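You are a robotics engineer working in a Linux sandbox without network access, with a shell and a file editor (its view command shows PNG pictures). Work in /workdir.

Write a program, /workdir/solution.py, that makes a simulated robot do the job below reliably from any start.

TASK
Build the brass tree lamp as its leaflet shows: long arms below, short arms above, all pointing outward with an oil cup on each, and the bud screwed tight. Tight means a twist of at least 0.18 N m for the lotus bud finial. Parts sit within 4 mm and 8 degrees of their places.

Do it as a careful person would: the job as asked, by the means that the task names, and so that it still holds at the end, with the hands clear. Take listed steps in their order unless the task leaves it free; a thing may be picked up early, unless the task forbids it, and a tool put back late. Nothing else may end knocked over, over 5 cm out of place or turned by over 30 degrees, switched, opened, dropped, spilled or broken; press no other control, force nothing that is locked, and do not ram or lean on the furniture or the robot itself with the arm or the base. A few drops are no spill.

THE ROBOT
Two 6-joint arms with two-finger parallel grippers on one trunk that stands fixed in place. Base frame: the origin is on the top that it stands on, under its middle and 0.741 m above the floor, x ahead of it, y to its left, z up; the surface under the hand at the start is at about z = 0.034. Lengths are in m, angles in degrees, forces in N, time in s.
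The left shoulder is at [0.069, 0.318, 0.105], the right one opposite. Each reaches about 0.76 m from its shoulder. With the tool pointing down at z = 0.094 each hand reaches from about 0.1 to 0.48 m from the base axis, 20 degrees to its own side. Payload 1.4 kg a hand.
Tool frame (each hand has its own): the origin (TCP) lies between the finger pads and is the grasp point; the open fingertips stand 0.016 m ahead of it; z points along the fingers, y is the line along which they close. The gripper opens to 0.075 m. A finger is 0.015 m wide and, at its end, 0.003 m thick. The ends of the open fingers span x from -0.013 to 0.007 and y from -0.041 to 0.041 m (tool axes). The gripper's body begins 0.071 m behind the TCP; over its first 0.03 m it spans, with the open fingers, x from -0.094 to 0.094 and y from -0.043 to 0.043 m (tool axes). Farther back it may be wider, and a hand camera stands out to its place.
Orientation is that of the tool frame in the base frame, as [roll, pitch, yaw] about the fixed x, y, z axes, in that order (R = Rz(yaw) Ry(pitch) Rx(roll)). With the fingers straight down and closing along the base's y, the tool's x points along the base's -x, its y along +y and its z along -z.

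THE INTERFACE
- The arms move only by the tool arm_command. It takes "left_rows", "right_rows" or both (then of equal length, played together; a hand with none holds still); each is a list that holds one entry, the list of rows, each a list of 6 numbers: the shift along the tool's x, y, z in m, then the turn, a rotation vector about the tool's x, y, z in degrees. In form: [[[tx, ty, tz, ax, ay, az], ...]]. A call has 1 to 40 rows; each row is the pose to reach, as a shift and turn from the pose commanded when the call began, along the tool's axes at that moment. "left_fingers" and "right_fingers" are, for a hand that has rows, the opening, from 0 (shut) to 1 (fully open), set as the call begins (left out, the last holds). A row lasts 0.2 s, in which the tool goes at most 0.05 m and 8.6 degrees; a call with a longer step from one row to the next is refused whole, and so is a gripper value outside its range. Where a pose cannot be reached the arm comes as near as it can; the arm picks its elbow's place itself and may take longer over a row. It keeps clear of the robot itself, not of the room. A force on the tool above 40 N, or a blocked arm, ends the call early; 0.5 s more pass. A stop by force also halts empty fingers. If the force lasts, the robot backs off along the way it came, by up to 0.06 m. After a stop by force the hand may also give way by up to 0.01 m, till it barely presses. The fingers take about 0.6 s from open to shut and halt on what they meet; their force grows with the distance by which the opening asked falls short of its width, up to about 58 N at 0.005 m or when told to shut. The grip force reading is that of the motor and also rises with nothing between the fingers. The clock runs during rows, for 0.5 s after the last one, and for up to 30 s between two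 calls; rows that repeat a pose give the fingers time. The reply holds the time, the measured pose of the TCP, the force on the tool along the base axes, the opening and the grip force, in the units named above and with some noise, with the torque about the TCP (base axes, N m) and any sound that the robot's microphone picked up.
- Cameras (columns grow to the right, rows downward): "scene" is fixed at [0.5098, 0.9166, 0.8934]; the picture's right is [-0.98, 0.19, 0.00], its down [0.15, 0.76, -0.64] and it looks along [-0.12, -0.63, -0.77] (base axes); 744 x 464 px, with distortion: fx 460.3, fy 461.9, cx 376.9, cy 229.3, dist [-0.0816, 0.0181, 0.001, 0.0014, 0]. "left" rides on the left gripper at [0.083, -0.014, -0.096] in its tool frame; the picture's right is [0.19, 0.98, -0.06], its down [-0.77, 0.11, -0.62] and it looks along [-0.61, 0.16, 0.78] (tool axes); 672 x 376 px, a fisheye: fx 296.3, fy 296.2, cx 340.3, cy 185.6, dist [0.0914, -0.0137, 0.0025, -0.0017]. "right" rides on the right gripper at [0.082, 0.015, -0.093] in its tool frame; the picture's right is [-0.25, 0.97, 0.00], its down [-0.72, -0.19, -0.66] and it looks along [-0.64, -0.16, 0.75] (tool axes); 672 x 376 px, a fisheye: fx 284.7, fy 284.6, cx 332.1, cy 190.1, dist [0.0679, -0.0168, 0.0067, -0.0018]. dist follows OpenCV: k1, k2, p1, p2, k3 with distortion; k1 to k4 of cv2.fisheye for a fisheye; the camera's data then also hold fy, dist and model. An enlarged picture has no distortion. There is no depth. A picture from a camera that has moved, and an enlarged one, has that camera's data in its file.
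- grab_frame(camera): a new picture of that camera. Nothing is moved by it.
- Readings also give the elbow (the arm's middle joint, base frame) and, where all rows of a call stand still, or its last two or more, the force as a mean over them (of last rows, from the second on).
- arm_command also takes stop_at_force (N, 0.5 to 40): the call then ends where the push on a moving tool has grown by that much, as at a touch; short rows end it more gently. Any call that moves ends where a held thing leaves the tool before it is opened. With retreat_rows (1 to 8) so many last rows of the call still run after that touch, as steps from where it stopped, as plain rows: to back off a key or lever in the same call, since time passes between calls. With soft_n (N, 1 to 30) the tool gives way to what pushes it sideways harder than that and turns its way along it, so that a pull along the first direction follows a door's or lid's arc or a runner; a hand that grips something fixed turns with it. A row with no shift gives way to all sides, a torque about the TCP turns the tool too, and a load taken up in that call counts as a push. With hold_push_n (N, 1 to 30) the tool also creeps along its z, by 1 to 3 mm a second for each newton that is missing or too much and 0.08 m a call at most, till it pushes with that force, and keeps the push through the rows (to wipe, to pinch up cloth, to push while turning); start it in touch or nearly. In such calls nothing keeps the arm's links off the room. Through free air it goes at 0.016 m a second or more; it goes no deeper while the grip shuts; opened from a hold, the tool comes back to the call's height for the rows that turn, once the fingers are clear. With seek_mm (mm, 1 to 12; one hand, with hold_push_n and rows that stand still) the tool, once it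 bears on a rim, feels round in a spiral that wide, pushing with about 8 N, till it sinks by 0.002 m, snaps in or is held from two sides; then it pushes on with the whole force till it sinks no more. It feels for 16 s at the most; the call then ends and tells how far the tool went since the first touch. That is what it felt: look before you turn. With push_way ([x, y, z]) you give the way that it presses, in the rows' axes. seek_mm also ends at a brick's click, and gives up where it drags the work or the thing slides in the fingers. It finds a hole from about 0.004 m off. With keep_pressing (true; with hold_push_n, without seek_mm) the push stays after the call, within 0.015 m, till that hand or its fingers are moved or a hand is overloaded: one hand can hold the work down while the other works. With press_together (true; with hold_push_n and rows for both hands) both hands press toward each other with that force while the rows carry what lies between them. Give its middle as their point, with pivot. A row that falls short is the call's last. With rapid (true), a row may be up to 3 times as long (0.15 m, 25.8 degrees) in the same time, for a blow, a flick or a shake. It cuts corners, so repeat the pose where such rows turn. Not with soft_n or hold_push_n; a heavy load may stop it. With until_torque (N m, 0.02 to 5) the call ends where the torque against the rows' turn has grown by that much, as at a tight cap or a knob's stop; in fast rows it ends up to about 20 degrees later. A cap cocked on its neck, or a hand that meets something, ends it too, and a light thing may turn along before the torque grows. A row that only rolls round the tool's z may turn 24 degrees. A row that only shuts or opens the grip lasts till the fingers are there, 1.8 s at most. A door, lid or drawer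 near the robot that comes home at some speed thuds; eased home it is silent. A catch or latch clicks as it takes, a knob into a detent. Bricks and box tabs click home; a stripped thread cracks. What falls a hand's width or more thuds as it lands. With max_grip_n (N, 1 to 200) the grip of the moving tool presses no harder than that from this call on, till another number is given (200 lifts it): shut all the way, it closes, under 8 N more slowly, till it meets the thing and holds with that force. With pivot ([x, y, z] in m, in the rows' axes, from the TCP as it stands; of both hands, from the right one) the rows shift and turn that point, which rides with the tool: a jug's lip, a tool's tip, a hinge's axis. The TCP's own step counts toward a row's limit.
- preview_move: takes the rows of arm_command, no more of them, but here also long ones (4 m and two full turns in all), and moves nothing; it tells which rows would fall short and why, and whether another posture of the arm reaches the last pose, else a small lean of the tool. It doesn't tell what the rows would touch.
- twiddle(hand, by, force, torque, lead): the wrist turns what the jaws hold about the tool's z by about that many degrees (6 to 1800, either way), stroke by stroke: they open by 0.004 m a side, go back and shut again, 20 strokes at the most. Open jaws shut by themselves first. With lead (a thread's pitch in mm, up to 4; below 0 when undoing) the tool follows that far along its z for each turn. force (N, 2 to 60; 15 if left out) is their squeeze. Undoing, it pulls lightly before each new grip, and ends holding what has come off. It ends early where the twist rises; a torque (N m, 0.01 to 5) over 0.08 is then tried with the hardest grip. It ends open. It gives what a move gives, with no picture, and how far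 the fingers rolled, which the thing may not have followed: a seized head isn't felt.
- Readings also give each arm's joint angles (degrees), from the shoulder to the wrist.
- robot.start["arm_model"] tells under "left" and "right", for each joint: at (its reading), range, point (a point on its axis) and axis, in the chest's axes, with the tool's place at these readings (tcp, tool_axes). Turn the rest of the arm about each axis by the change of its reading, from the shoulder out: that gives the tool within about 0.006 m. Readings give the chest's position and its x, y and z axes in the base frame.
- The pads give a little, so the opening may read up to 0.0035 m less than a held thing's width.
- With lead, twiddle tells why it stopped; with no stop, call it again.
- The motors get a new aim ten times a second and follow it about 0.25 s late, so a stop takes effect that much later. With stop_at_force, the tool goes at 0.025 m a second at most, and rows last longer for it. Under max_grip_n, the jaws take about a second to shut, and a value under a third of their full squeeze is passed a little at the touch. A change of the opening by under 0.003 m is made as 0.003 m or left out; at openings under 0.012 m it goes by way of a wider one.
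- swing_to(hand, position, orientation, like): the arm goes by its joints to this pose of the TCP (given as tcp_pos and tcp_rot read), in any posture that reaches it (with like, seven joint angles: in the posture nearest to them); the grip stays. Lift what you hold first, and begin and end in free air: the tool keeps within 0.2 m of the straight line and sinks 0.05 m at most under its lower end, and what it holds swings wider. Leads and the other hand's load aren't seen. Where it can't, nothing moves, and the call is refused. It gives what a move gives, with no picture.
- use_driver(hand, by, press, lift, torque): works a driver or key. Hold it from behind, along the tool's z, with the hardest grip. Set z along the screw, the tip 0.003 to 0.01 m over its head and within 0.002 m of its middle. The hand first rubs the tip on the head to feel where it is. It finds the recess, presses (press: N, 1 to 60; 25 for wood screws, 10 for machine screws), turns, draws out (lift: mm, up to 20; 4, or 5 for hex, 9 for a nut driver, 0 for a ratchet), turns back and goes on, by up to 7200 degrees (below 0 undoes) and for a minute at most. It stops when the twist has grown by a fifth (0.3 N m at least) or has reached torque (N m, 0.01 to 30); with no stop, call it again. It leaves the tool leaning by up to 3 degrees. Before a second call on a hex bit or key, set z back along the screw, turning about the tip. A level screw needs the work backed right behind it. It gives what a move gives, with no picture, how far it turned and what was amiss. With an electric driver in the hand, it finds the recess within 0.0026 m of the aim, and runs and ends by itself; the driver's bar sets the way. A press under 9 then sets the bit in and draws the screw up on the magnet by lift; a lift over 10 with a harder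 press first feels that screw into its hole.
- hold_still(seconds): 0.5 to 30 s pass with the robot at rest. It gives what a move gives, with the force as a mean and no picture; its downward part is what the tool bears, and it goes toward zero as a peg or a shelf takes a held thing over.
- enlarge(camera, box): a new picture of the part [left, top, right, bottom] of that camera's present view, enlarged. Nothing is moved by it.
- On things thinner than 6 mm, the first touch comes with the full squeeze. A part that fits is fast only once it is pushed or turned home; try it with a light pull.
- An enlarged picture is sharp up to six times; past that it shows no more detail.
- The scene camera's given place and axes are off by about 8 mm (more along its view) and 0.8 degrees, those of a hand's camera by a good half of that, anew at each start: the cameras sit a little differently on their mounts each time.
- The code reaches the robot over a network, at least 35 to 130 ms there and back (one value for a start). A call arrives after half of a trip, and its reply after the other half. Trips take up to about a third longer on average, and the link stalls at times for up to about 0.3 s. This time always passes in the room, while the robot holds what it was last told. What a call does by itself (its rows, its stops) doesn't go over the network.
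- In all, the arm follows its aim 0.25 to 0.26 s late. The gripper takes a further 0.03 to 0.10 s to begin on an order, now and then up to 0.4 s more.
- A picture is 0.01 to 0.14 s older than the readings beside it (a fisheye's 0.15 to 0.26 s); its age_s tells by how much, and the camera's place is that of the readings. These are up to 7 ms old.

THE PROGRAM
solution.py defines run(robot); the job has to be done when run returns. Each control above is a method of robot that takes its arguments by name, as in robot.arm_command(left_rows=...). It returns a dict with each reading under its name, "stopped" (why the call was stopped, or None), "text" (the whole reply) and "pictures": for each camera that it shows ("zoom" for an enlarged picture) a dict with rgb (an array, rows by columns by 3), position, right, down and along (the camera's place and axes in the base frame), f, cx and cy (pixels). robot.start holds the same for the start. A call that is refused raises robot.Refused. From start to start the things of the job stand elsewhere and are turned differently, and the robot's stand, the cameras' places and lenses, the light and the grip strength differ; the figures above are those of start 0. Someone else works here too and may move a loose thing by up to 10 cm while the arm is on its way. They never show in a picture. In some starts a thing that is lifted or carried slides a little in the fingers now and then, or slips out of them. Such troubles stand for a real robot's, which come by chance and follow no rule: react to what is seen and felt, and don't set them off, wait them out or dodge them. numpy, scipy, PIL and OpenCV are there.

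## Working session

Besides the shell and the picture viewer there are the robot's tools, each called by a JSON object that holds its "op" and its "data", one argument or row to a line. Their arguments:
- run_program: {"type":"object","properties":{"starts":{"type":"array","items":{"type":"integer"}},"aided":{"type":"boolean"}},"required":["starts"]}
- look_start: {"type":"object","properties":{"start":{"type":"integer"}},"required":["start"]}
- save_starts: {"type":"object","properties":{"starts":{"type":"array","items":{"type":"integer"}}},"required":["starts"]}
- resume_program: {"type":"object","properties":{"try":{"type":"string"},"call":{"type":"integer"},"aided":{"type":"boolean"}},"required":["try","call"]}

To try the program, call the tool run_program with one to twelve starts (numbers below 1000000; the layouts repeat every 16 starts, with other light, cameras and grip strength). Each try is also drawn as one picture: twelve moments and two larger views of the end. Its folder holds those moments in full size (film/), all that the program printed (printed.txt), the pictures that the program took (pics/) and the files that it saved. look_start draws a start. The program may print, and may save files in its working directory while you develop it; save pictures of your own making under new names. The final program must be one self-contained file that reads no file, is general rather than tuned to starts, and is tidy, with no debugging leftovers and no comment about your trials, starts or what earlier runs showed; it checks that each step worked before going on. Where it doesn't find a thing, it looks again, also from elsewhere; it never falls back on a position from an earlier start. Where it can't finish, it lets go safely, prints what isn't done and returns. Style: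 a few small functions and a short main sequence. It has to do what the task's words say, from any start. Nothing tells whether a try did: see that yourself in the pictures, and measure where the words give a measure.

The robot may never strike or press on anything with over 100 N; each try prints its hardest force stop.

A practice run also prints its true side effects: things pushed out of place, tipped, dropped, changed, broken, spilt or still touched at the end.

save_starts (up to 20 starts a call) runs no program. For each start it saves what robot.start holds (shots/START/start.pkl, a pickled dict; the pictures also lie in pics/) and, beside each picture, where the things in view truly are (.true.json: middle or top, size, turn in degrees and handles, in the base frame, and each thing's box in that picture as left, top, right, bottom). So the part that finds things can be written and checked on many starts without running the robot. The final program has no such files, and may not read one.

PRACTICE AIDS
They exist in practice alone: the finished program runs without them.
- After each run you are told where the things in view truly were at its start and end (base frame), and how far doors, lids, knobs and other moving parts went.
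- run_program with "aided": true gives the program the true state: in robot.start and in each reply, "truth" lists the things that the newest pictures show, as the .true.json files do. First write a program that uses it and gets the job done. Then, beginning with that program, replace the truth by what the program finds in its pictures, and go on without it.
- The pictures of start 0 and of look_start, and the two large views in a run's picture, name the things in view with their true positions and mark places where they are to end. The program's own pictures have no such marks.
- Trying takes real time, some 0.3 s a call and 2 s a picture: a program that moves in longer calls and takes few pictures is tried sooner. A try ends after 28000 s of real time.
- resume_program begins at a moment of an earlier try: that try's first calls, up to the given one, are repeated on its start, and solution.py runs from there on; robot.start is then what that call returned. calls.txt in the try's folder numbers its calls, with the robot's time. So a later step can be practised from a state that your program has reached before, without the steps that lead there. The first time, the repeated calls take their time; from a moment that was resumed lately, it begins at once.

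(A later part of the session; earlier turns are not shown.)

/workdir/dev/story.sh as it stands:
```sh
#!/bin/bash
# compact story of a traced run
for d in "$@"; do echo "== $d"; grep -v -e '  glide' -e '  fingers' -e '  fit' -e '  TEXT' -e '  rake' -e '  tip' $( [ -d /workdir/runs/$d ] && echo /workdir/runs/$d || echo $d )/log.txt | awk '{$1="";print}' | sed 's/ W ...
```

```bash
cd /workdir; cat src/90_main.py; wc -l src/*
```

```text
# ---------------------------------------------------------------- keeping track, and the job

PARTS = ["large cross", "spacer", "small cross", "bud"] + 4 * ["long arm", "short arm", "cup", "cup"]


def missing(room):
    return list((Counter(PARTS) - Counter(thing.kind for thing in room.things)).elements())


def steps_left(room):
    return [step for step in STEPS if free_seats(room, step)]


def first_look(room):
    """Calibrate the arms on the table's grain, and find the shelf, the foot and the parts."""
    find_shelf(room)
    views = survey(room)
    room.height = calibrate(room.hands, views)
    refine_shelf(room, views)
    volume, room.shapes = Volume(room, views, table_cells(room)), make_shapes()
    find(room, views, volume, ["foot"])
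    if not room.things:
        raise Setback("the lamp's foot is not to be seen")
    room.size = room.things[0].shape.size
    room.shapes = {kind: shape.sized(room.size) for kind, shape in room.shapes.items()}
    volume.value = volume.value.clip(0, WOODY) / WOODY
    find(room, views, volume, ["large block", "small block"])
    if sum(block.quality > 0.55 for block in room.blocks) < 2 and room.failures < 2:
        room.things.clear()
        raise Setback("a wooden block is not to be seen")
    find_missing(room, views, table_cells(room))
    room.places = np.array([(*thing.centre[:2], room.height) for thing in room.things])
    room.cruise = OVER_PARTS


def find_missing(room, views, cells):
    """Search the views for the parts that are missing or lost. A lost one counts till it is found."""
    lost = [thing for thing in room.loose if thing.lost]
    room.things = [thing for thing in room.things if thing not in lost]
    if missing(room):
        find(room, views, Volume(room, views, cells), missing(room))
    for thing in lost:
        if thing.kind in missing(room):
            room.things.append(thing)


def look_about(room, middle, radius, count):
    """New pictures of the table round a place. See what has shifted there, and find missing parts."""
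    cells = table_cells(room)
    cells = cells[norm((cells - middle)[:, :2], axis=1) < radius]
    hands = [hand for hand in room.hands if radius > 0.5 or hand is nearest_hand(room, middle)]
    for hand in room.hands:
        travel(room, hand, PARKED)
    views = scan(room, hands, cells, count)
    for thing in room.blocks + room.loose:
        if norm(thing.centre - middle) < radius and (chosen := best_views(thing, views, set(room.things) - {thing})):
            slide, spin = (2 * MM, 2) if thing.kind in PARTS else (8 * MM, 5)
            with suppress(Setback):
                place_anew(room, chosen, {thing: level(thing, slide, spin, 0.4 * MM, 0.2)})
    find_missing(room, views, cells)
    return views


def resting_on(room, carrier):
    return [carrier] + [t for part in room.lamp[1:] if part.seat[0] is carrier for t in resting_on(room, part)]


def realign(room, views, carrier, marks, slide, spin):
    """Shift and turn a carrier with all that rests on it, as the views show the clearest of the marks."""
    moves = [(0.25, np.eye(4))]
    for mark in marks:
        seen = copy(mark)
        fit({seen: leeway(inv(mark.pose) @ carrier.pose, slide, slide, 0.1 * MM, 0.01, 0.01, spin)}, views)
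        moves.append((seen.quality, seen.pose @ inv(mark.pose)))
    for part in resting_on(room, carrier):
        part.pose = max(moves, key=first)[1] @ part.pose


def review_lamp(room):
    """See where the lamp stands now, and whether each part is still on its seat."""
    foot = room.lamp[0]
    views = look_about(room, foot.centre, 0.2, 6)
    realign(room, views, foot, [foot], 0.04, 0.1)
    for carrier in [foot] + [part for part in room.lamp if "cross" in part.kind]:
        marks = [part for part in resting_on(room, carrier) if part.kind.endswith(("cross", "arm", "cup"))]
        realign(room, views, carrier, marks or [foot], 0.3 * MM, 12)
    foot.lost = False
    for thing in room.loose:
        thing.handy = False
    for part in room.lamp[1:]:
        if part.kind == "cup" or "arm" in part.kind:
            seen = copy(part)
            fit({seen: level(part, MM, 1, MM, 1)}, views, set(room.things) - {part})
            part.lost |= seen.quality < 0.3 or norm((seen.centre - part.centre) * [0.5, 0.5, 1]) > 4 * MM
        if part.lost and not inspect(room, part):
            part.seat = None


def inspect(room, part):
    """Whether a close look, or else another from elsewhere, shows the part on its seat."""
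    eyes = []
    for _ in range(3):
        for hand in room.hands:
            travel(room, hand, vantage(room, hand, spots(part), eyes, [hand.mate.q]))
            eyes.append((hand.pose @ hand.mount)[:3, 3])
        with suppress(Setback):
            part.pose = part.seat[0].pose @ part.seat[1]
            check_seat(room, part, part.seat)
            return True
    return False


def take_stock(room):
    """Find again whatever is not where it was thought to be."""
    for hand in room.hands:
        if hand.load and (room.failures % 3 == 0 or hand.load.kind != steps_left(room)[0].kind):
            put_down(room, hand)
    if any(thing.lost for thing in room.lamp):
        review_lamp(room)
    for thing in 2 * room.loose:
        if thing.lost and thing in room.things:
            room.things.remove(thing)
            look_about(room, thing.centre, 0.2, 5)


def advance(room, step):
    """Make way for the step, or else bring one more of its parts to a seat."""
    if not room.held and step.kind in missing(room):
        look_about(room, room.lamp[0].centre, 2, 10)
        if step.kind not in [thing.kind for thing in room.loose]:
            raise Setback(f"no {step.kind} is to be seen")
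    if not room.held and room.failures < 6 and (things := hemmed_in(room)):
        return shelve(room, things[room.failures % len(things)])
    plan = Plan(room, step, next_seats(room, step))
    if not room.held:
        if np.isinf(plan.least):
            return shelve(room, room.lamp[0])
        picks = [(*best_pick(room, thing, plan.to_go), thing) for thing in room.loose if thing.kind == step.kind]
        cost, hand, grip, width, thing = min(picks, key=first)
        if np.isinf(cost):
            return shelve(room, picks[room.failures % len(picks)][-1])
        pick(room, thing, hand, grip, width)
    deliver(room, plan)


def work(room):
    """Do the next piece of the job. Gives whether all is done."""
    if not room.things:
        first_look(room)
    take_stock(room)
    if steps := steps_left(room):
        advance(room, steps[0])
    elif room.twist < TIGHT:
        room.twist = screw_down(room)
        room.lamp[0].lost = True
    else:
        return True
    return False


def run(robot):
    room = Room(robot)
    for _ in range(120):
        try:
            if room.failures > 12 or work(room):
                break
            room.failures = 0
        except (Setback, robot.Refused) as setback:
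            print(f"Setback: {setback}")
            room.failures += 1
    for room.failures, hand in product([0, 1, 0], room.hands):
        with suppress(Setback, robot.Refused):
            if hand.load:
                put_down(room, hand)
            travel(room, hand, PARKED)
    left = Counter(PARTS) - Counter(thing.kind for thing in room.lamp)
    if left or room.twist < TIGHT:
        print(f"Not done: {''.join(f'{n} x {kind} not fitted, ' for kind, n in left.items())}"
              f"the bud's twist is {room.twist:.2f} N m.")
    else:
        print(f"The lamp is built, and the bud bore {room.twist:.2f} N m.")
    88 src/10_geometry.py
   282 src/20_arm.py
   157 src/30_view.py
   107 src/40_calibrate.py
   144 src/50_shapes.py
   138 src/55_fit.py
   137 src/58_find.py
   149 src/60_room.py
    83 src/70_survey.py
    78 src/75_sight.py
   183 src/80_plan.py
   177 src/85_handle.py
   187 src/87_clear.py
    74 src/88_screw.py
   181 src/90_main.py
  2165 total
```

```bash
cd /workdir; dev/story.sh 049_start64 | fold -w 200; ls runs/049_start64 | head -30; ls runs/049_start64/film; grep -n -i -e thud -e sound runs/049_start64/log.txt | head
```

```text
== 049_start64
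|1,first_look,shelve foot,drag foot L |2,review_lamp,look_about,shelve LA,drag LA L |3,look_about,pick LX L,insL |4,pick LA L,insL |5,pick LA L,ho,insR |6,pick LA L,ho,insR |7,pick LA L,ho,ho,insL |8,
pick cup L,insL |9,pick cup L,insL |10,pick cup L,insL |11,pick cup R,insR |12,pick spacer L,insL |13,pick SX L,insL |14,pick SA L,!!SA slipped from the fingers |15,look_about,pick SA R,ho,insL |16,pi
ck SA R,ho,insL |17,pick SA L,ho,insR |18,shelve SA,pick cup L,put_down L |19,shelve SA,pick cup L,put_down L |20,pick SA L,ho,ho,ho,insR |21,pick cup L,insL |22,pick cup L,insL |23,pick cup L,insL |2
4,pick cup L,ho,insR,!!R arm finds no free way |25,insR,!!cup does not slide on |26,insR,!!cup does not slide on |27,put_down R,pick cup R,insR |28,shelve bud,drag bud R |29,look_about,pick bud R,ho,i
nsL |30,screw_down |31,review_lamp,look_about,inspect cup,!!cup is not where it should be,!!cup is not where it should be,!!cup is not where it should be,look_about,shelve foot,pick cup L,put_down L |
32,shelve foot,!!no hand reaches the foot |33,shelve foot,!!no hand reaches the foot |34,review_lamp,look_about,shelve foot,!!no hand reaches the foot |35,shelve foot,!!no hand reaches the foot |36,re
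view_lamp,look_about,shelve foot,!!no hand reaches the foot |37,shelve foot,!!no hand reaches the foot |38,review_lamp,look_about,shelve foot,!!no hand reaches the foot |39,shelve foot,!!no hand reach
es the foot |40,review_lamp,look_about,shelve foot,!!no hand reaches the foot |41,shelve foot,!!no hand reaches the foot |42,review_lamp,look_about,shelve foot,!!no hand reaches the foot |43,shelve fo
ot,!!no hand reaches the foot |44,review_lamp,look_about,shelve foot,!!no hand reaches the foot,
calls.txt
film
film.png
fit1.pkl
fit10.pkl
fit100.pkl
fit101.pkl
fit102.pkl
fit103.pkl
fit104.pkl
fit105.pkl
fit106.pkl
fit107.pkl
fit108.pkl
fit109.pkl
fit11.pkl
fit110.pkl
fit111.pkl
fit112.pkl
fit113.pkl
fit114.pkl
fit115.pkl
fit116.pkl
fit117.pkl
fit118.pkl
fit119.pkl
fit12.pkl
fit120.pkl
fit121.pkl
fit122.pkl
00_0s.png
01_55s.png
02_175s.png
03_310s.png
04_490s.png
05_765s.png
06_1166s.png
07_1441s.png
08_1776s.png
09_2184s.png
10_3019s.png
11_3483s.png
674:2653     TEXT ['heard: thud'] [30.5, 15.0, -11.5, 65.5, -13.6, -62.8] [-0.8, -42.0, 0.1, 61.6, 0.7, 0.1]
```

```bash
cd /workdir; cat src/85_handle.py; cat src/75_sight.py
```

```text
# ---------------------------------------------------------------- taking, passing and seating parts

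def reach(room, hand, pose):
    way = way_out(hand, pose)
    travel(room, hand, hand.joints(way[-1]))
    hand.settle(way[2])
    hand.glide(pose)


def grasp(hand, thing, grip, width):
    """Shut the fingers, which centre the part and swing it flat to their pads."""
    hand.set_fingers(0)
    up = grip[2, :3]
    askew = np.degrees(np.arcsin(up[1])) if thing.kind in ("cup", "spacer") else 0
    by_wall = abs(askew) > 30
    if not (2 * MM if by_wall else max(width - 8 * MM, 3.5 * MM)) < hand.opening < width + 6 * MM:
        hand.set_fingers(width + TAKE)
        raise Setback(f"the fingers missed the {thing.kind}")
    swing = turn(unit(np.cross(up, Y)), askew - by_wall * np.sign(askew) * WALL_SLANT)
    hand.grip = (grip @ screw(unscrew(inv(thing.pose @ grip) @ hand.pose) * [1, 0, 1, 0, 1, 0])
                 @ shift(7 * MM * Z) @ swing @ shift(-7 * MM * Z))


def let_go(hand, opening):
    hand.load = None
    hand.set_fingers(opening)
    hand.glide(*way_out(hand, hand.pose)[2::3])


def pick(room, thing, hand, grip, width):
    travel(room, hand.mate, PARKED)
    hand.set_fingers(width + TAKE)
    travel(room, hand, hand.joints(way_out(hand, thing.pose @ grip)[-1]))
    glimpse(room, hand, thing, 2)
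    try:
        hand.settle(way_out(hand, thing.pose @ grip)[2])
        hand.glide(thing.pose @ grip)
        glimpse(room, hand, thing, 1.5)
        if norm((hand.pose - thing.pose @ grip)[:3, 3]) > 5 * MM:
            raise Setback(f"the {thing.kind} has moved")
        grasp(hand, thing, grip, width)
    except Setback:
        let_go(hand, width + TAKE)
        raise
    hand.load = thing
    hand.glide(way_up(hand, hand.pose, 0.07)[-1])
    sight(room, [hand], {thing: in_fingers(hand)})


def meeting(room, giver, grip, opening):
    """Joint angles at which the giver offers its part, and at which the taker waits before it."""
    taker, back = giver.mate, shift(np.outer([0, -0.03, -0.06], Z))
    poses = any_way(RNG.uniform([0.15, -0.2, 0.13], [0.45, 0.2, 0.36], (6000, 3)))
    give, take = (hand.joints((poses @ g)[:, None] @ back) for hand, g in ((giver, giver.grip), (taker, grip)))
    slack = np.minimum(giver.slack(give), taker.slack(take)).min(1)
    worth = slack.clip(None, 15) - 20 * poses[:, 2, 3] - np.abs(give[:, 0] - giver.q).max(1) / 30
    spaces = [Space(room, hand, room.cruise, alone=True) for hand in (giver, taker)]
    for i in [i for i in np.argsort(-worth) if slack[i] > 5][:100]:
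        arms = taker.body(take[i, 0], opening)[2 * len(FINGER):], giver.bulk(give[i])
        if min(spaces[0].gap(give[i]).min(), spaces[1].gap(take[i], opening).min(), ball_gap(*arms) + 0.02) > 0.02:
            return give[i, 0], take[i, -1]
    return None


def hand_over(room, plan, giver):
    thing, taker = giver.load, giver.mate
    free = apart(giver, giver.grip, giver.opening + 2 * MM, plan.grips, plan.widths)
    costs = np.where(free & (plan.costs < 12.5), plan.to_go[taker], np.inf)
    costs += 2 * (plan.grips[..., :3, 2] @ giver.grip[:3, 2] - 0.3).clip(0)
    costs += 0.3 * RNG.random(free.shape) + 0.5 * room.failures * RNG.random(len(plan.widths))
    for i in np.argsort(costs, None)[:min(80, np.isfinite(costs).sum())]:
        grip, width = plan.grips.reshape(-1, 4, 4)[i], plan.widths[i % len(plan.widths)]
        if postures := meeting(room, giver, grip, width + TAKE):
            break
    else:
        raise Setback(f"the hands find no way to pass the {thing.kind}")
    taker.set_fingers(width + TAKE)
    arrange(room, giver, *postures)
    sight(room, [taker, giver], {thing: level(thing, 1.5 * MM, 3, 1.5 * MM, 3)})
    try:
        taker.settle(thing.pose @ grip @ shift(-0.025 * Z))
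        taker.glide(thing.pose @ grip)
        grasp(taker, thing, grip, width)
    except Setback:
        taker.glide(taker.pose @ shift(-0.06 * Z))
        raise
    giver.load, taker.load = None, thing
    giver.relax()
    giver.set_fingers(giver.opening + RELEASE + 2 * MM)
    giver.glide(giver.pose @ shift(-0.06 * Z))
    sight(room, [taker, giver], {thing: in_fingers(taker)})


def slide_on(hand, seated, plan):
    """Lower the part in short steps. Where it catches, shake it, and then lift it and try aside."""
    for height in np.arange(plan.snug + 3 * MM, plan.depth + 0.014, 0.013)[::-1]:
        hand.settle(shift(height * Z) @ seated)
    heights, aim = np.linspace(plan.snug - 4 * MM, -1.5 * MM, int(plan.snug / 0.008) + 2), seated
    for height in heights:
        for k in range(12):
            if k > 1:
                aside = np.r_[0.8 * MM * np.sqrt(k) * turn(Z, 137.5 * k)[:3, 0], 0, 0, 3 * np.sin(2 * k)]
                aim = seated @ inv(hand.grip) @ screw(aside) @ hand.grip
                hand.glide(shift(2 * MM * Z) @ hand.pose, shift(((hand.pose - seated)[2, 3] + 3 * MM) * Z) @ aim)
            hand.glide(shift(height * Z) @ aim, tremble=k > 0 or height == heights[0])
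            if (hand.pose - seated)[2, 3] < max(height + 2.5 * MM, 2 * MM):
                break
        else:
            raise Setback(f"the {plan.kind} does not slide on")


def line_up(room, hand, plan, seat, twist):
    """Bring the held part over its seat, watched by both cameras. Gives the tool's seated pose."""
    thing, watcher, (carrier, place) = hand.load, hand.mate, seat

    def over(height):
        return shift(height * Z) @ carrier.pose @ place @ twist @ hand.grip

    def joint():
        points = apply(over(plan.depth + 0.012) @ inv(hand.grip), thing.shape.balls[:, :3])
        points = np.vstack([points, spots(carrier)])
        return points[norm(points - (carrier.pose @ place @ plan.mouth)[:3, 3], axis=1) < 0.05]

    q = hand.joints(np.array([hand.pose, *way_out(hand, over(0)), over(plan.depth + 0.02)]))
    eyes = [over(plan.depth) @ hand.mount] + [watcher.pose @ watcher.mount] * bool(room.failures)
    post, before = vantage(room, watcher, joint(), np.array(eyes)[:, :3, 3], q), carrier.pose
    arrange(room, watcher, post, q[-1])
    for _ in range(3):
        sight(room, [hand, watcher], {thing: in_fingers(hand), carrier: level(carrier, 1.5 * MM, 1, MM, 0.3)}, joint())
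        if norm((carrier.pose - before)[:3, 3]) > 8 * MM and not room.failures:
            carrier.pose, room.lamp[0].lost = before, True
            raise Setback("the lamp has moved")
        if norm((hand.pose - over(0))[:2, 3]) < 5 * MM and norm(unscrew(inv(hand.pose) @ over(0))[3:]) < 3:
            break
        hand.glide(over(plan.depth + 0.015))
    for part in set(room.lamp) - {carrier}:
        part.pose = shift((carrier.pose - before)[:3, 3] * [1, 1, 0]) @ part.pose
    return over(0)


def check_seat(room, thing, seat):
    carrier, place = seat
    seen = [thing] if carrier.kind == "foot" else [thing, carrier]
    sight(room, room.hands, {part: level(part, MM, 2, MM, 1) for part in seen})
    off = inv(carrier.pose @ place) @ thing.pose
    if norm(off[:3, 3] * [0.5, 0.5, 1]) > 4 * MM or off[2, 2] < np.cos(np.radians(7)):
        thing.lost = True
        raise Setback(f"the {thing.kind} is not on its seat")


def insert(room, hand, plan, seat, twist):
    thing, seated = hand.load, line_up(room, hand, plan, seat, twist)
    try:
        slide_on(hand, seated, plan)
        hand.relax()
        check_seat(room, thing, seat)
    except Setback:
        thing.seat = None if hand.load else seat
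        hand.glide(shift((plan.depth + 0.02) * Z) @ seated)
        raise
    thing.seat = seat
    let_go(hand, hand.opening + RELEASE + MM)
    check_seat(room, thing, seat)


def deliver(room, plan):
    """Bring the part that one hand holds to a seat, passing it on where that hand cannot."""
    for _ in range(4):
        hand = next(hand for hand in room.hands if hand.load)
        twists = symmetries(plan.kind)
        costs = plan.seating(hand, twists @ hand.grip, hand.opening + MM)
        if costs.min() < HAND_OVER + plan.to_go[hand.mate].min():
            costs += 0.5 * room.failures * RNG.random(costs.shape)
            seat, twist = np.unravel_index(costs.argmin(), costs.shape)
            return insert(room, hand, plan, plan.seats[seat], twists[twist])
        hand_over(room, plan, hand)
    raise Setback(f"no grip brings the {plan.kind} to its place")
# ---------------------------------------------------------------- closer looks

def vantage(room, hand, points, others=(), mate_at=()):
    """Joint angles from which the hand's camera sees the points best, from another side than the
    other eyes, and which leave the other arm room for its postures. The last may hide the points."""
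    middle = points.mean(0)
    targets = RNG.uniform([-1, -0.5, 1], [1, -0.1, 1], (40000, 3)) * RNG.uniform(0.15, 0.35, (40000, 1))
    q = hand.joints(any_way(middle + 0 * targets) @ shift(-targets) @ inv(hand.mount))
    q = np.vstack([hand.q, q[hand.slack(q) > 4], RNG.uniform(*0.9 * LIMITS, (1000, 6))])
    cameras = hand.tool(q) @ hand.mount
    rays = cameras[:, :3, 3] - middle
    x, y, z = -(rays[:, None] @ cameras[:, :3, :3])[:, 0].T
    worth = (np.abs(x) < z) & (np.abs(y + 0.3 * z) < 0.2 * z) & (rays[:, 2] > 0.3 * z) & (z > 0.15)
    worth = (worth + 1e-3) / (0.1 + norm(rays, axis=1)) / (400 + np.abs(q - hand.q).max(1))
    for eye in others:
        worth *= norm(np.cross(unit(rays), unit(eye - middle)), axis=1).clip(0, 0.9)
    space, best = Space(room, hand, room.cruise, alone=True, mate_at=mate_at), (0, None)
    screens = [moved(t.pose, t.shape.balls * [1, 1, 1, 2]) for t in room.things]
    screens = np.vstack(screens + [hand.mate.body(at, hand.mate.opening) for at in mate_at[-1:]])
    screens = screens[(cdist(screens[:, :3], points).min(1) > 0.012) | (screens[:, 3] > 5 * MM)]
    for some in np.array_split(np.argsort(-worth), 40):
        some = some[worth[some] > best[0]]
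        for i in some[space.gap(q[some]) > 0.018]:
            shown = 0.05 + np.mean(~behind(screens, points, cameras[i, :3, 3]))
            best = max(best, (worth[i] * shown**3, i), key=first)
    if not best[0]:
        raise Setback(f"the {hand.name} camera finds no place to look from")
    return q[best[1]]


def in_fingers(hand):
    """The moves by which a held thing may be off. One that was lost from sight may have swung far."""
    swing = (7, 9, 7) if hand.load.lost else (3, 4, 3)
    return leeway(hand.grip @ shift(0.01 * Z), 1.2 * MM, 0.5 * MM, 1.2 * MM, *swing)


def spots(thing):
    return apply(thing.pose, thing.shape.balls[:, :3])


def sight(room, hands, spreads, points=None):
    """Look at the points, or else at the first thing, and place the things there anew."""
    points = spots(next(iter(spreads))) if points is None else points
    place_anew(room, [hand.look(points) for hand in hands], spreads)


def glimpse(room, hand, thing, doubt):
    """Look where a thing lies on the table, unless it is hidden from the hand's camera."""
    view, before = hand.look(spots(thing)), thing.centre
    if view.shows(spots(thing), set(room.things) - {thing}).mean() > 0.15:
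        place_anew(room, [view], {thing: level(thing, doubt * MM, doubt, 0.3 * doubt * MM, 0.5)})
    if norm(thing.centre - before) > 8 * MM:
        thing.handy = False
        raise Setback(f"the {thing.kind} has moved")


def place_anew(room, views, spreads):
    """Fit the things to the views, searching ever more widely; one that does not fit is lost."""
    things = list(spreads)
    before, results = [thing.pose for thing in things], []
    for wider in (1, 2, 3, 4, 6, 6):
        fit({thing: wider * spreads[thing] for thing in things}, views, room.things, at_odds=len(views) > 1)
        qualities = [thing.quality for thing in things]
        results.append((np.mean(qualities) - 0.01 * wider, qualities, [thing.pose for thing in things]))
        for thing, pose in zip(things, before):
            thing.pose = pose
        if min(qualities) > 0.7:
            break
    _, qualities, poses = max(results, key=first)
    for thing, quality in zip(things, qualities):
        thing.lost = quality < 0.42
        if thing.lost:
            raise Setback(f"the {thing.kind} is not where it should be")
    for thing, pose in zip(things, poses):
        thing.pose = pose
    for hand in room.hands:
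        if hand.load in things:
            hand.grip = inv(hand.load.pose) @ hand.pose
```

```bash
cd /workdir; sed -n 585,720p runs/049_start64/log.txt | cut -c1-200
```

```text
2378     glide settle [ 0.5 -0.3 -1.7] [-0.1  0.   0. ] z205.2 F [ 0.3  0.8 -0.5] T [ 0.01 -0.02  0.  ]
2383     glide slide_on [ 0.4 -0.3  0.8] [ 0.2 -0.   0. ] z200.7 F [-0.8 -1.3 -0.6] T [0.03 0.   0.02]
2386     glide slide_on [ 0.2 -0.3 -0.3] [-0.1  0.1  0. ] z193.9 F [ 0.5  0.9 -0.2] T [0.   0.02 0.  ]
2388     glide slide_on [-0.4 -0.1 -1.7] [-0.2  0.1  0. ] z186.9 F [2.3 1.9 0.4] T [-0.05 -0.01 -0.04]
2391     glide slide_on [ 0.6 -0.   0.9] [0.1 0.  0. ] z183.7 F [0.3 1.  2.4] T [-0.06  0.05  0.01]
2396   fit156 short arm q0.87 [-0.1 -0.  -0.6] [-0.1  0.2  0.3] small cross q0.89 [ 0.2  0.2 -1.2] [0.2 0.3 0.8]
2400     fingers right 14.7 -> 14.6 0.1 F [1.2 0.4 0. ]
2402     glide let_go [-0.   0.8  0.7] [ 0.2 -0.  -0. ] z247.4 F [ 0.5  0.2 -1.4] T [ 0.01 -0.01 -0.02]
2404   fit157 short arm q0.86 [-0.1 -0.2  0. ] [ 0.9 -0.6  0.3] small cross q0.87 [ 0.1 -0.  -0.1] [-0.2  0.  -0.2]
2404 WORK 21 t 1717.8 cpu 397 MB 697
2419 pick cup left
2427     fingers left 52.0 -> 52.1 0.1 F [-0.2  1.   0.5]
2429   fit158 cup q0.97 [-0.1  1.3 -0.5] [ 0.  -0.1 -0.4]
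2431     glide settle [-0.3 -1.  -0.5] [-0.2  0.   0. ] z45.3 F [-1.3 -0.7 -0.2] T [ 0.02 -0.03  0.03]
2432     glide settle [-0.3  0.5  0.1] [0.2 0.  0.1] z46.0 F [ 0.2 -0.5  0.6] T [-0.03 -0.03  0.01]
2433     glide pick [-0.1  1.3  0.2] [ 0.2 -0.  -0.2] z30.0 F [-0.3 -1.7  0.4] T [-0.02 -0.02  0.  ]
2434   fit159 cup q0.95 [ 0.9 -1.  -0.1] [-0.1 -0.1  0.2]
2435     fingers left 0.0 -> 36.4 58.4 F [0.6 0.6 0.2]
2438     glide pick [0.1 0.4 0.5] [-0.1  0.   0. ] z100.4 F [ 0.3  0.3 -0.3] T [ 0.01 -0.01  0.03]
2439   fit160 cup q0.91 [-0.6 -1.6  0.3] [-4.1  0.1 -0.1]
2439 insert left cup
2449   fit161 cup q0.86 [ 0.6 -0.  -0.3] [ 0.  -0.1 -0.1] short arm q0.89 [1.7 1.5 0. ] [0.1 0.2 1.3]
2452     glide settle [-1.6  0.3 -1.5] [-0.1  0.5 -0.1] z226.5 F [-0.1 -0.2  0.7] T [0.   0.02 0.  ]
2454     glide settle [-1.2  0.9 -0.8] [0.  0.1 0. ] z227.2 F [-0.1  0.6 -0.5] T [0.04 0.03 0.  ]
2456     glide settle [ 0.5 -0.1 -0.1] [ 0.3 -0.   0.2] z227.9 F [ 0.4 -0.9  0.9] T [ 0.03  0.03 -0.01]
2457     glide slide_on [ 0.4 -0.6  0.3] [ 0.2  0.1 -0. ] z221.3 F [ 0.4 -0.1 -0.1] T [-0.03  0.02  0.03]
2459     glide slide_on [ 0.  -0.7  0. ] [ 0.2  0.2 -0.1] z217.1 F [1.2 0.6 0.1] T [-0.01  0.02  0.05]
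2461     glide slide_on [0.  0.  1.1] [ 0.2 -0.   0.1] z214.3 F [ 0.4 -0.3  1.8] T [0.   0.04 0.01]
2466   fit162 cup q0.87 [-0.2 -0.2  0. ] [-0.1  0.1  0.1] short arm q0.89 [ 0.1 -0.   0.1] [0.2 0.2 0. ]
2468     fingers left 44.4 -> 44.2 0.0 F [ 1.3  0.1 -0.1]
2470     glide let_go [ 1.7 -0.6  0.8] [ 0.1 -0.3  0. ] z282.0 F [ 0.5 -0.2  0.8] T [ 0.03 -0.01  0.02]
2472   fit163 cup q0.95 [-0.4  0.  -0.1] [-0.   0.2 -0.1] short arm q0.92 [-0.7 -0.2  0.2] [0.1 0.2 0.4]
2472 WORK 22 t 1782.0 cpu 413 MB 697
2483 pick cup left
2490     fingers left 52.0 -> 52.1 0.0 F [-1.   0.1 -1.1]
2494   fit164 cup q0.97 [-1.   1.  -0.1] [0.1 0.6 0.1]
2496     glide settle [-0.7 -0.3 -0.5] [-0.2  0.1 -0.1] z45.2 F [-0.2  0.1  0. ] T [ 0.   -0.03  0.  ]
2497     glide settle [-0.2 -0.   0.3] [ 0.1 -0.   0.1] z46.1 F [-0.3  1.   0.1] T [ 0.03 -0.03  0.02]
2499     glide pick [0.3 0.6 0.7] [ 0.1 -0.1  0.1] z30.4 F [-0.4 -0.8 -0.3] T [ 0.02 -0.01 -0.02]
2499   fit165 cup q0.94 [ 1.  -0.4  0.1] [ 0.1 -0.1 -0.1]
2500     fingers left 0.0 -> 37.0 58.1 F [ 0.8 -0.5 -0.1]
2503     glide pick [-0.6 -0.2 -0.9] [-0.   0.1 -0. ] z99.6 F [0.3 0.  0.3] T [ 0.02  0.   -0.01]
2504   fit166 cup q0.92 [0.9 0.1 0.5] [-0.1 -1.8 -0.8]
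2504 insert left cup
2516   fit167 cup q0.86 [ 0.4  0.4 -0.1] [ 0.  -0.3 -1.2] short arm q0.90 [-2.1 -3.1  0.6] [-0.1  0.3 -0.2]
2518     glide settle [-1.1 -0.  -1. ] [-0.2  0.4  0. ] z226.7 F [-1.   0.  -0.7] T [0.02 0.   0.01]
2520     glide settle [-0.5 -0.3 -0.1] [ 0.1 -0.1 -0.1] z227.7 F [-0.1  0.3  0.8] T [ 0.    0.02 -0.03]
2524     glide slide_on [-0.7  0.1 -0.3] [ 0.1 -0.   0. ] z220.5 F [-0.1  0.1  0. ] T [-0.02 -0.02  0.  ]
2528     glide slide_on [-0.7  0.1  0.5] [ 0.1 -0.   0.1] z217.3 F [ 0.5 -0.1  1.4] T [ 0.02 -0.02  0.  ]
2531     glide slide_on [0.5 0.2 1.2] [ 0.2 -0.3  0.1] z214.1 F [0.7 1.  0.9] T [ 0.    0.03 -0.03]
2536   fit168 cup q0.84 [-0.4 -0.2  0.3] [-0.1  0.1 -0.9] short arm q0.87 [-0.2  0.1  0.5] [-0.4  0.2 -0.9]
2539     fingers left 45.0 -> 44.8 0.1 F [-0.4  0.  -0.5]
2541     glide let_go [0.5 0.2 0.7] [ 0.1 -0.4  0.1] z281.6 F [-1.2 -0.7 -0.4] T [ 0.04 -0.03 -0.03]
2543   fit169 cup q0.90 [-0.2  1.7 -0.4] [-0.6  1.4 -0.6] short arm q0.81 [-0.4  1.3 -0.2] [0.2 0.1 0.2]
2543 WORK 23 t 1845.6 cpu 427 MB 697
2551 pick cup left
2558     fingers left 52.0 -> 51.8 0.1 F [-0.3  0.5 -0.1]
2563   fit170 cup q0.97 [ 0.2 -1.4 -0.7] [ 0.4 -0.3  0.1]
2565     glide settle [-0.5  0.3 -0.4] [ 0.2  0.  -0.2] z49.6 F [-0.8  0.9  0. ] T [-0.02  0.   -0.03]
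2566     glide pick [-0.9 -0.2 -0.6] [ 0.1  0.  -0.2] z30.4 F [-0.4 -0.7 -0.6] T [ 0.01  0.   -0.01]
2567   fit171 cup q0.95 [ 1.4 -0.2 -0. ] [ 0.  -0.1  0.6]
2568     fingers left 0.0 -> 36.4 57.6 F [ 0.1 -0.4  0.7]
2571     glide pick [-1.1  0.1 -0.8] [ 0.1 -0.1 -0.1] z99.7 F [ 0.6 -0.1  0.2] T [0.03 0.02 0.01]
2572   fit172 cup q0.93 [ 0.  -0.4  0. ] [-0.2 -0.1  0.5]
2572 insert left cup
2584   fit173 cup q0.86 [ 0.9 -0.3  0.1] [-0.1 -0.1 -0.6] short arm q0.88 [0.8 1.5 1.2] [ 0.1 -0.3 -0.3]
2587     glide settle [-2.1 -0.2 -0.9] [ 0.2  0.3 -0.4] z227.0 F [ 0.8 -0.6  0.3] T [ 0.02 -0.02  0.  ]
2589     glide settle [-0.2  0.1 -0.4] [-0.   0.1  0.2] z227.5 F [-0.6  0.   0.3] T [0.02 0.   0.  ]
2591     glide slide_on [-0.1  0.7  0.3] [-0.2  0.   0.3] z221.2 F [ 0.3 -0.9  0. ] T [-0.01  0.01 -0.03]
2594     glide slide_on [-0.5 -0.   0.9] [-0.3  0.2  0.1] z217.9 F [ 0.4 -0.1  0.4] T [0.03 0.   0.02]
2597     glide slide_on [-0.5 -0.3  1.3] [-0.3  0.1  0.1] z214.5 F [-1.1 -1.3  1.3] T [0.04 0.04 0.02]
2602   fit174 cup q0.87 [-0.8  0.1 -0.3] [-0.   0.   0.6] short arm q0.82 [-1.2 -0.9  0. ] [ 0.3 -0.2 -0.1]
2605     fingers left 44.4 -> 44.5 0.2 F [-1.3  0.2 -0.9]
2606     glide let_go [ 0.7 -0.5  0.3] [-0.3 -0.1  0.3] z284.2 F [ 0.5 -0.3  0.1] T [-0.03  0.01 -0.04]
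2608   fit175 cup q0.94 [0.1 0.8 0. ] [ 0.5 -0.1 -0.7] short arm q0.85 [-0.   0.9  0.1] [-0.1 -0.1  0.3]
2608 WORK 24 t 1905.6 cpu 438 MB 697
2613 pick cup left
2617     fingers left 52.0 -> 52.4 0.1 F [ 0.3  0.  -0.4]
2622   fit176 cup q0.88 [-0.   0.5 -0.4] [ 0.  -0.   0.4]
2624     glide settle [-2.  -0.6 -1.4] [ 0.2  0.3 -0.2] z47.3 F [ 0.9 -0.3 -0.6] T [ 0.   -0.02 -0.01]
2625     glide settle [1.1 0.9 0.6] [ 0.1 -0.1 -0.1] z49.2 F [ 0.7  0.4 -0.6] T [ 0.04 -0.03  0.01]
2626     glide settle [ 0.6 -0.1  1.2] [-0.3 -0.2  0.2] z49.8 F [0.4 0.2 1. ] T [-0.03 -0.05  0.  ]
2628     glide settle [ 0.2 -0.1 -0.1] [-0.2 -0.1  0.1] z48.5 F [-0.5 -0.2  0.1] T [-0.01  0.02  0.01]
2629     glide pick [-0.3 -0.7  0.1] [ 0.  -0.1  0. ] z29.5 F [ 0.  -0.2  0.4] T [ 0.01 -0.01  0.  ]
2631     fingers left 0.0 -> 35.8 58.2 F [ 0.1 -0.5  0.3]
2640     glide pick [ 0.8  2.8 -4.9] [ 1.4 -0.1 -0.4] z94.6 F [ 0.4 -0.2 -2.3] T [ 0.08 -0.01 -0.01]
2641   fit177 cup q0.79 [ 0.5 -1.2 -0.1] [ 1.4 -1.5  0.5]
2641 hand_over cup left
2645     fingers right 33.0 -> 32.8 0.1 F [ 0.4 -0.5  0.7]
2653     TEXT ['heard: thud'] [30.5, 15.0, -11.5, 65.5, -13.6, -62.8] [-0.8, -42.0, 0.1, 61.6, 0.7, 0.1]
2662   fit178 cup q0.95 [-0.  1. -0.] [-0.6  1.2 -0.9]
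2665     glide settle [ 3.  -1.2  3.8] [ 0.5 -0.1 -0.1] z292.2 F [ 0.8 -0.3 -0.9] T [-0.01 -0.02 -0.01]
2667     glide settle [ 0.3 -0.1  0.3] [ 0.   0.  -0.1] z288.6 F [ 0.1 -0.3 -0.7] T [-0.02  0.02  0.01]
2670     glide hand_over [-0.1  0.   0.7] [-0.2 -0.1  0.1] z292.9 F [ 0.7  0.7 -0.3] T [ 0.02  0.01 -0.02]
2670     fingers right 0.0 -> 18.8 58.0 F [-0.6 -0.2 -0.2]
2672     fingers left 44.8 -> 44.5 0.1 F [0.3 0.3 0.7]
2676     glide hand_over [-1.6 -0.8  0. ] [-0.1  0.1 -0.3] z312.5 F [0.  0.5 0.1] T [-0.01  0.01  0.02]
2678   fit179 cup q0.91 [ 0.8 -0.6  0.3] [ 0.6  0.  -0.2]
2678 insert right cup
2716 SETBACK the right arm finds no free way
2716 WORK 25 t 1978.7 cpu 471 MB 697
2720 insert right cup
2796   fit180 cup q0.87 [ 0.  -0.   0.4] [-0.1 -0.4  0.3] short arm q0.85 [ 1.9  1.2 -0.2] [-0.1 -0.2 -0.9]
2798     glide settle [3.3 0.6 3.9] [ 0.  -0.1 -0.1] z201.0 F [ 0.5 -1.7 -0.5] T [0.   0.01 0.01]
2801     glide settle [ 0.6 -0.9  0. ] [ 0.1  0.  -0.1] z197.2 F [0.6 0.4 0. ] T [-0.04  0.01  0.02]
2803     glide settle [ 0.6  0.2 -0.5] [-0.2  0.1 -0.1] z196.6 F [-0.4 -1.1 -0.4] T [-0.03  0.01  0.04]
2805     glide settle [ 0.1  0.  -0.1] [-0.1  0.   0. ] z197.0 F [ 0.  -0.9  0.5] T [ 0.01 -0.01  0.03]
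2811     glide slide_on [-0.3  0.1  0.5] [ 0.2 -0.2  0.3] z190.6 F [-0.4 -0.7 -0.4] T [ 0.01 -0.03  0.03]
2815     glide slide_on [-0.8 -0.   2.9] [ 0.2 -0.1  0.3] z189.1 F [-1.4 -2.   2. ] T [-0.04 -0.03 -0.05]
2823     glide slide_on [-1.   0.   2.2] [ 0.5 -0.2  0.4] z188.4 F [0.5 1.3 0.5] T [0. 0. 0.]
2826     glide slide_on [-1.3  0.3  5.2] [ 1.  -0.3  0.4] z187.5 F [ 0.  -0.9  1.2] T [0.01 0.02 0.03]
2834     glide slide_on [-1.6  0.3  5. ] [ 1.2 -0.2  0.4] z187.4 F [-1.  -0.4  1.2] T [-0.02 -0.03 -0.02]
2841     glide slide_on [-0.4  0.2 -0.5] [-0.1  0.1  0. ] z189.8 F [ 0.2 -1.1  0.8] T [ 0.   -0.02  0.01]
2850     glide slide_on [-1.4  0.3  5.3] [ 1.2 -0.2  0.3] z187.6 F [0.1 0.1 0.8] T [ 0.01 -0.02  0.01]
2856     glide slide_on [-0.2 -0.3  0.5] [ 0.1  0.1 -0.2] z191.2 F [-0.8  0.  -0.6] T [-0.03 -0.03 -0.02]
2864     glide slide_on [-2.1  0.4  3.9] [ 1.  -0.4  0.5] z186.3 F [ 0.1 -0.3  1.3] T [-0.02 -0.02  0.02]
2871     glide slide_on [-0.6  0.1  0.5] [0.1 0.  0. ] z189.8 F [-0.6 -1.9  0.1] T [ 0.01  0.03 -0.01]
2879     glide slide_on [-1.4  0.4  5.2] [ 1.1 -0.3  0.3] z187.6 F [-0.6  0.8  0.5] T [-0.03 -0.01  0.  ]
2885     glide slide_on [-0.4 -0.1  0.4] [0.1 0.  0.1] z191.0 F [-0.2 -1.1  0.3] T [-0.04 -0.03 -0.01]
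2892     glide slide_on [-1.1  0.2  5.3] [ 1.1 -0.2  0.2] z187.6 F [-0.9 -1.9 -0.8] T [0.01 0.01 0.01]
2900     glide slide_on [-1.2  0.1  0.2] [ 0.1 -0.1  0.2] z190.8 F [-0.1 -1.6  0.9] T [ 0.01 -0.02  0.  ]
2908     glide slide_on [-2.1  0.2  5.2] [ 1.2 -0.5  0.5] z187.6 F [-1.1 -0.4 -0.1] T [0.03 0.04 0.  ]
2916     glide slide_on [-0.7  0.4  0.5] [-0.1 -0.  -0. ] z191.0 F [ 0.3 -1.1 -0.7] T [0.01 0.02 0.02]
2924     glide slide_on [-1.4 -0.6  4.6] [ 1.1 -0.4  0.1] z187.0 F [0.  0.7 0.5] T [-0.02  0.03  0.  ]
2932     glide slide_on [-0.5  0.1 -0. ] [0.3 0.1 0.2] z190.0 F [ 0.4 -1.2 -0.1] T [0.01 0.01 0.01]
2942     glide slide_on [-1.6  0.1  5.3] [ 1.  -0.1  0.4] z187.7 F [0.5 0.5 0.4] T [ 0.   -0.01  0.01]
2951     glide slide_on [-0.8  0.3  0.2] [-0.  -0.1  0.4] z190.9 F [ 0.1  1.2 -0.1] T [0.   0.   0.04]
2961     glide slide_on [-1.9  0.5  5.1] [ 1.2 -0.5  0.7] z187.5 F [-0.3  0.3  0.9] T [0.02 0.   0.01]
2967     glide slide_on [-0.5  0.   1.2] [ 0.2  0.1 -0. ] z191.6 F [ 0.3 -0.5 -0.2] T [ 0.01  0.   -0.01]
2975     glide slide_on [-0.6 -0.7  4.9] [ 1.  -0.2  0.1] z187.2 F [ 0.6 -1.5  0.9] T [ 0.   -0.02  0.03]
2982     glide slide_on [-0.8  0.9  1.8] [ 0.4 -0.   0.1] z192.0 F [-0.1 -1.1  0.4] T [ 0.01 -0.02 -0.01]
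2990     glide slide_on [-1.7  0.5  5.1] [ 1.  -0.3  0.5] z187.5 F [ 0.  -1.6  0.4] T [0.03 0.03 0.  ]
2990 SETBACK the cup does not slide on
2995     glide insert [-0.1 -0.2 -0.3] [-0.1  0.1 -0.2] z214.8 F [ 1.   0.8 -0.2] T [-0.01 -0.02 -0.01]
2995 WORK 26 t 2118.1 cpu 493 MB 697
2999 insert right cup
```

View /workdir/runs/049_start64/film.png

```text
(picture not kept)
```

```bash
cd /workdir; awk '{print}' runs/049_start64/calls.txt | head -3 | cut -c1-300; grep -n -E '^ *[0-9]+.* (19[2-7][0-9])\.' runs/049_start64/calls.txt | cut -c1-200 | head -70; cat src/60_room.py
```

```text
1 0.1 s enlarge
2 1.0 s swing_to
3 2.6 s arm_command
1019:1019 1922.0 s arm_command
1020:1020 1922.1 s enlarge
1021:1021 1925.7 s arm_command
1022:1022 1928.0 s arm_command
1023:1023 1930.4 s arm_command
1024:1024 1932.8 s arm_command
1025:1025 1935.5 s arm_command
1026:1026 1935.6 s enlarge
1027:1027 1937.1 s arm_command
1028:1028 1940.9 s arm_command
1029:1029 1940.9 s enlarge
1030:1030 1942.3 s arm_command
1031:1031 1945.3 s arm_command
1032:1032 1948.0 s arm_command
1033:1033 1952.7 s arm_command
1034:1034 1953.8 s arm_command
1035:1035 1953.9 s enlarge
1036:1036 1954.0 s enlarge
1037:1037 1957.3 s arm_command
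1038:1038 1959.7 s arm_command
1039:1039 1962.5 s arm_command
1040:1040 1963.4 s arm_command
1041:1041 1964.2 s arm_command
1042:1042 1965.1 s arm_command
1043:1043 1968.7 s arm_command
1044:1044 1968.8 s enlarge
1045:1045 1968.8 s enlarge
1046:1046 1971.6 s arm_command
1047:1047 1978.7 s arm_command
# ---------------------------------------------------------------- the room, and ways through it

SHELF_TOP, LEAFLET_FOOT, LEAFLET_LEAN, WALL = 0.038, 0.025, np.radians(30), 0.225
OVER_ALL, OVER_PARTS = 0.21, 0.07
PARKED = np.array([0, -42, 0, 62, 0, 0])


class Room:
    """What is known of the table, the shelf with the leaflet behind it, the things and the hands."""

    def __init__(self, robot):
        self.robot = robot
        self.hands = left, right = Hand(robot, "left"), Hand(robot, "right")
        left.mate, right.mate = right, left
        self.height, self.cruise, self.size = 0.0, OVER_ALL, 1.0
        self.ahead, self.edge = X, np.inf
        self.things, self.places, self.shapes = [], [], {}
        self.twist, self.failures = 0.0, 0

    @property
    def lamp(self):
        return [thing for thing in self.things if thing.seat or thing.kind == "foot"]

    @property
    def blocks(self):
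        return [thing for thing in self.things if "block" in thing.kind]

    @property
    def held(self):
        return [hand.load for hand in self.hands if hand.load]

    @property
    def loose(self):
        return [t for t in self.things if t.kind in PARTS and not t.seat and t not in self.held]

    def shelf_gap(self, points):
        """Distance to the shelf, to the leaflet's plane and to the wall."""
        past, up = points @ self.ahead - self.edge, points[..., 2] - self.height - SHELF_TOP
        leaflet = up * np.sin(LEAFLET_LEAN) - (past - LEAFLET_FOOT) * np.cos(LEAFLET_LEAN)
        return np.minimum(np.maximum(-past, np.minimum(up, leaflet)), WALL - past)


def nearest_hand(room, point):
    return min(room.hands, key=lambda hand: norm(hand.stand[:3, 3] - point))


def ball_gap(spheres, others):
    """The least distance from each set of spheres to any of the others."""
    flat = spheres.reshape(-1, 4)
    gaps = [(cdist(some[:, :3], others[:, :3]) - others[:, 3]).min(1) - some[:, 3]
            for some in np.array_split(flat, len(flat) // 1000 + 1)]
    return np.concatenate(gaps).reshape(spheres.shape[:-1]).min(-1)


class Space:
    """The room as one arm meets it: above a floor and without some things; the other arm counts
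    where it is, unless this one is alone, and in the postures `mate_at`."""

    def __init__(self, room, hand, floor=0, without=(), alone=False, mate_at=()):
        self.room, self.hand, self.floor = room, hand, room.height + floor
        self.caution = room.failures % 5 * 5 * MM
        robot = np.vstack([np.vstack([hand.mate.base, POLE]) + [0, 0, 0, 0.01 + self.caution], [0, 0, -1, 0],
                           *map(hand.mate.bulk, mate_at if alone else [hand.mate.q, *mate_at])])
        self.bulk, self.fingers = robot[robot[:, 3] > 0.015], robot[robot[:, 3] <= 0.015]
        cloud = np.vstack([-Z] + [t.cloud for t in room.things if t not in (*without, *room.held)])
        self.things = cKDTree(cloud, 32, balanced_tree=False)

    def clearance(self, spheres):
        """The least distance from each set of spheres to the things and the shelf, up to 30 mm."""
        centres, radii = spheres[..., :3], spheres[..., 3]
        gaps = self.room.shelf_gap(centres)
        for some, bound in ((radii < 0.015, 0.045), (radii >= 0.015, 0.08)):
            far = self.things.query(centres[some], distance_upper_bound=bound)[0]
            gaps[some] = np.minimum(gaps[some], far)
        return (gaps - radii).min(-1).clip(None, 0.03)

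    def gaps(self, q, opening=None, load=None):
        """For each set of joint angles, how far the arm is from the things, the floor, the rest of
        the robot, itself and its limits."""
        hand = self.hand
        if opening is None:
            opening, load = hand.opening, hand.carried()
        gaps, slack = np.full((*q.shape[:-1], 7), -1.0), hand.slack(q)
        if (able := slack > -8).any():
            body = hand.body(q[able], opening, load)
            front = body[:, :-sum(map(len, LIMBS.values()))]
            beside = moved(inv(link_frames(hand.stand, q[able])[1]), front)
            lowest = (front[..., 2] - front[..., 3] * np.where(front[..., 3] < 0.015, 1.3, 1)).min(1)
            gaps[able] = np.c_[self.clearance(body), lowest - self.floor,
                               ball_gap(body, self.bulk), ball_gap(body, self.fingers),
                               ball_gap(front, hand.base) - self.caution, ball_gap(beside, LIMBS[1]) - 0.01,
                               0.015 + slack[able] * MM]
        return gaps

    def gap(self, q, opening=None):
        return self.gaps(q, opening).min(-1)

    def route(self, goal, margin):
        """Joint angles to pass on the way to the goal: the shortest free way in a random net, if any."""
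        ends = np.array([self.hand.q, goal])
        tight = self.gaps(ends) - MM

        def free(q):
            needed = (tight + margin / 21 * cdist(q, ends)[..., None]).min(1).clip(None, margin)
            return (self.gaps(q) > needed).all(1)

        def line(a, b):
            return np.linspace(a, b, int(np.abs(a - b).max() / 1.5) + 3)[1:-1]

        if free(line(*ends)).all():
            return [goal]
        raised = [ends * [1, k, k, k, k, 1] + (1 - k) * PARKED for k in (0.7, 0.35, 0)]
        nodes = np.vstack([ends, *raised])
        nodes = np.vstack([*raised] + [RNG.normal(q, s, (25, 6)) for q in nodes for s in (8, 25)])
        nodes = np.vstack([ends, nodes[free(nodes)]])
        lengths, checked = cdist(*[nodes * [1, 1, 1, 0.7, 0.5, 0.3]] * 2) + 20, set()
        for _ in range(1500):
            before, path = dijkstra(lengths, indices=1, return_predecessors=True)[1], [0]
            while before[path[-1]] >= 0:
                path.append(before[path[-1]])
            if len(path) == 1:
                break
            for i, j in set(zip(path, path[1:])) - checked:
                q = line(nodes[i], nodes[j])
                if not (free(q[::7]).all() and free(q).all()):
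                    lengths[i, j] = lengths[j, i] = 0
                    break
                checked.add((i, j))
            else:
                return nodes[path[1:]]
        return []


def travel(room, hand, goal, making_way=False):
    """Move an arm freely to the joint angles. If need be the other makes way, and a narrow way will do."""
    if np.abs(goal - hand.q).max() < 1.5:
        return None
    for margin in (15, 15, 8, 4, 4):
        if len(route := Space(room, hand, room.cruise).route(goal, margin * MM)):
            return hand.follow(route)
        if not making_way:
            travel(room, hand.mate, PARKED, making_way=True)
    raise Setback(f"the {hand.name} arm finds no free way")


def arrange(room, hand, goal, mate_goal):
    """Move both arms. The first comes back if it had to make way for its mate."""
    for arm, q in ((hand, goal), (hand.mate, mate_goal), (hand, goal)):
        travel(room, arm, q)
```

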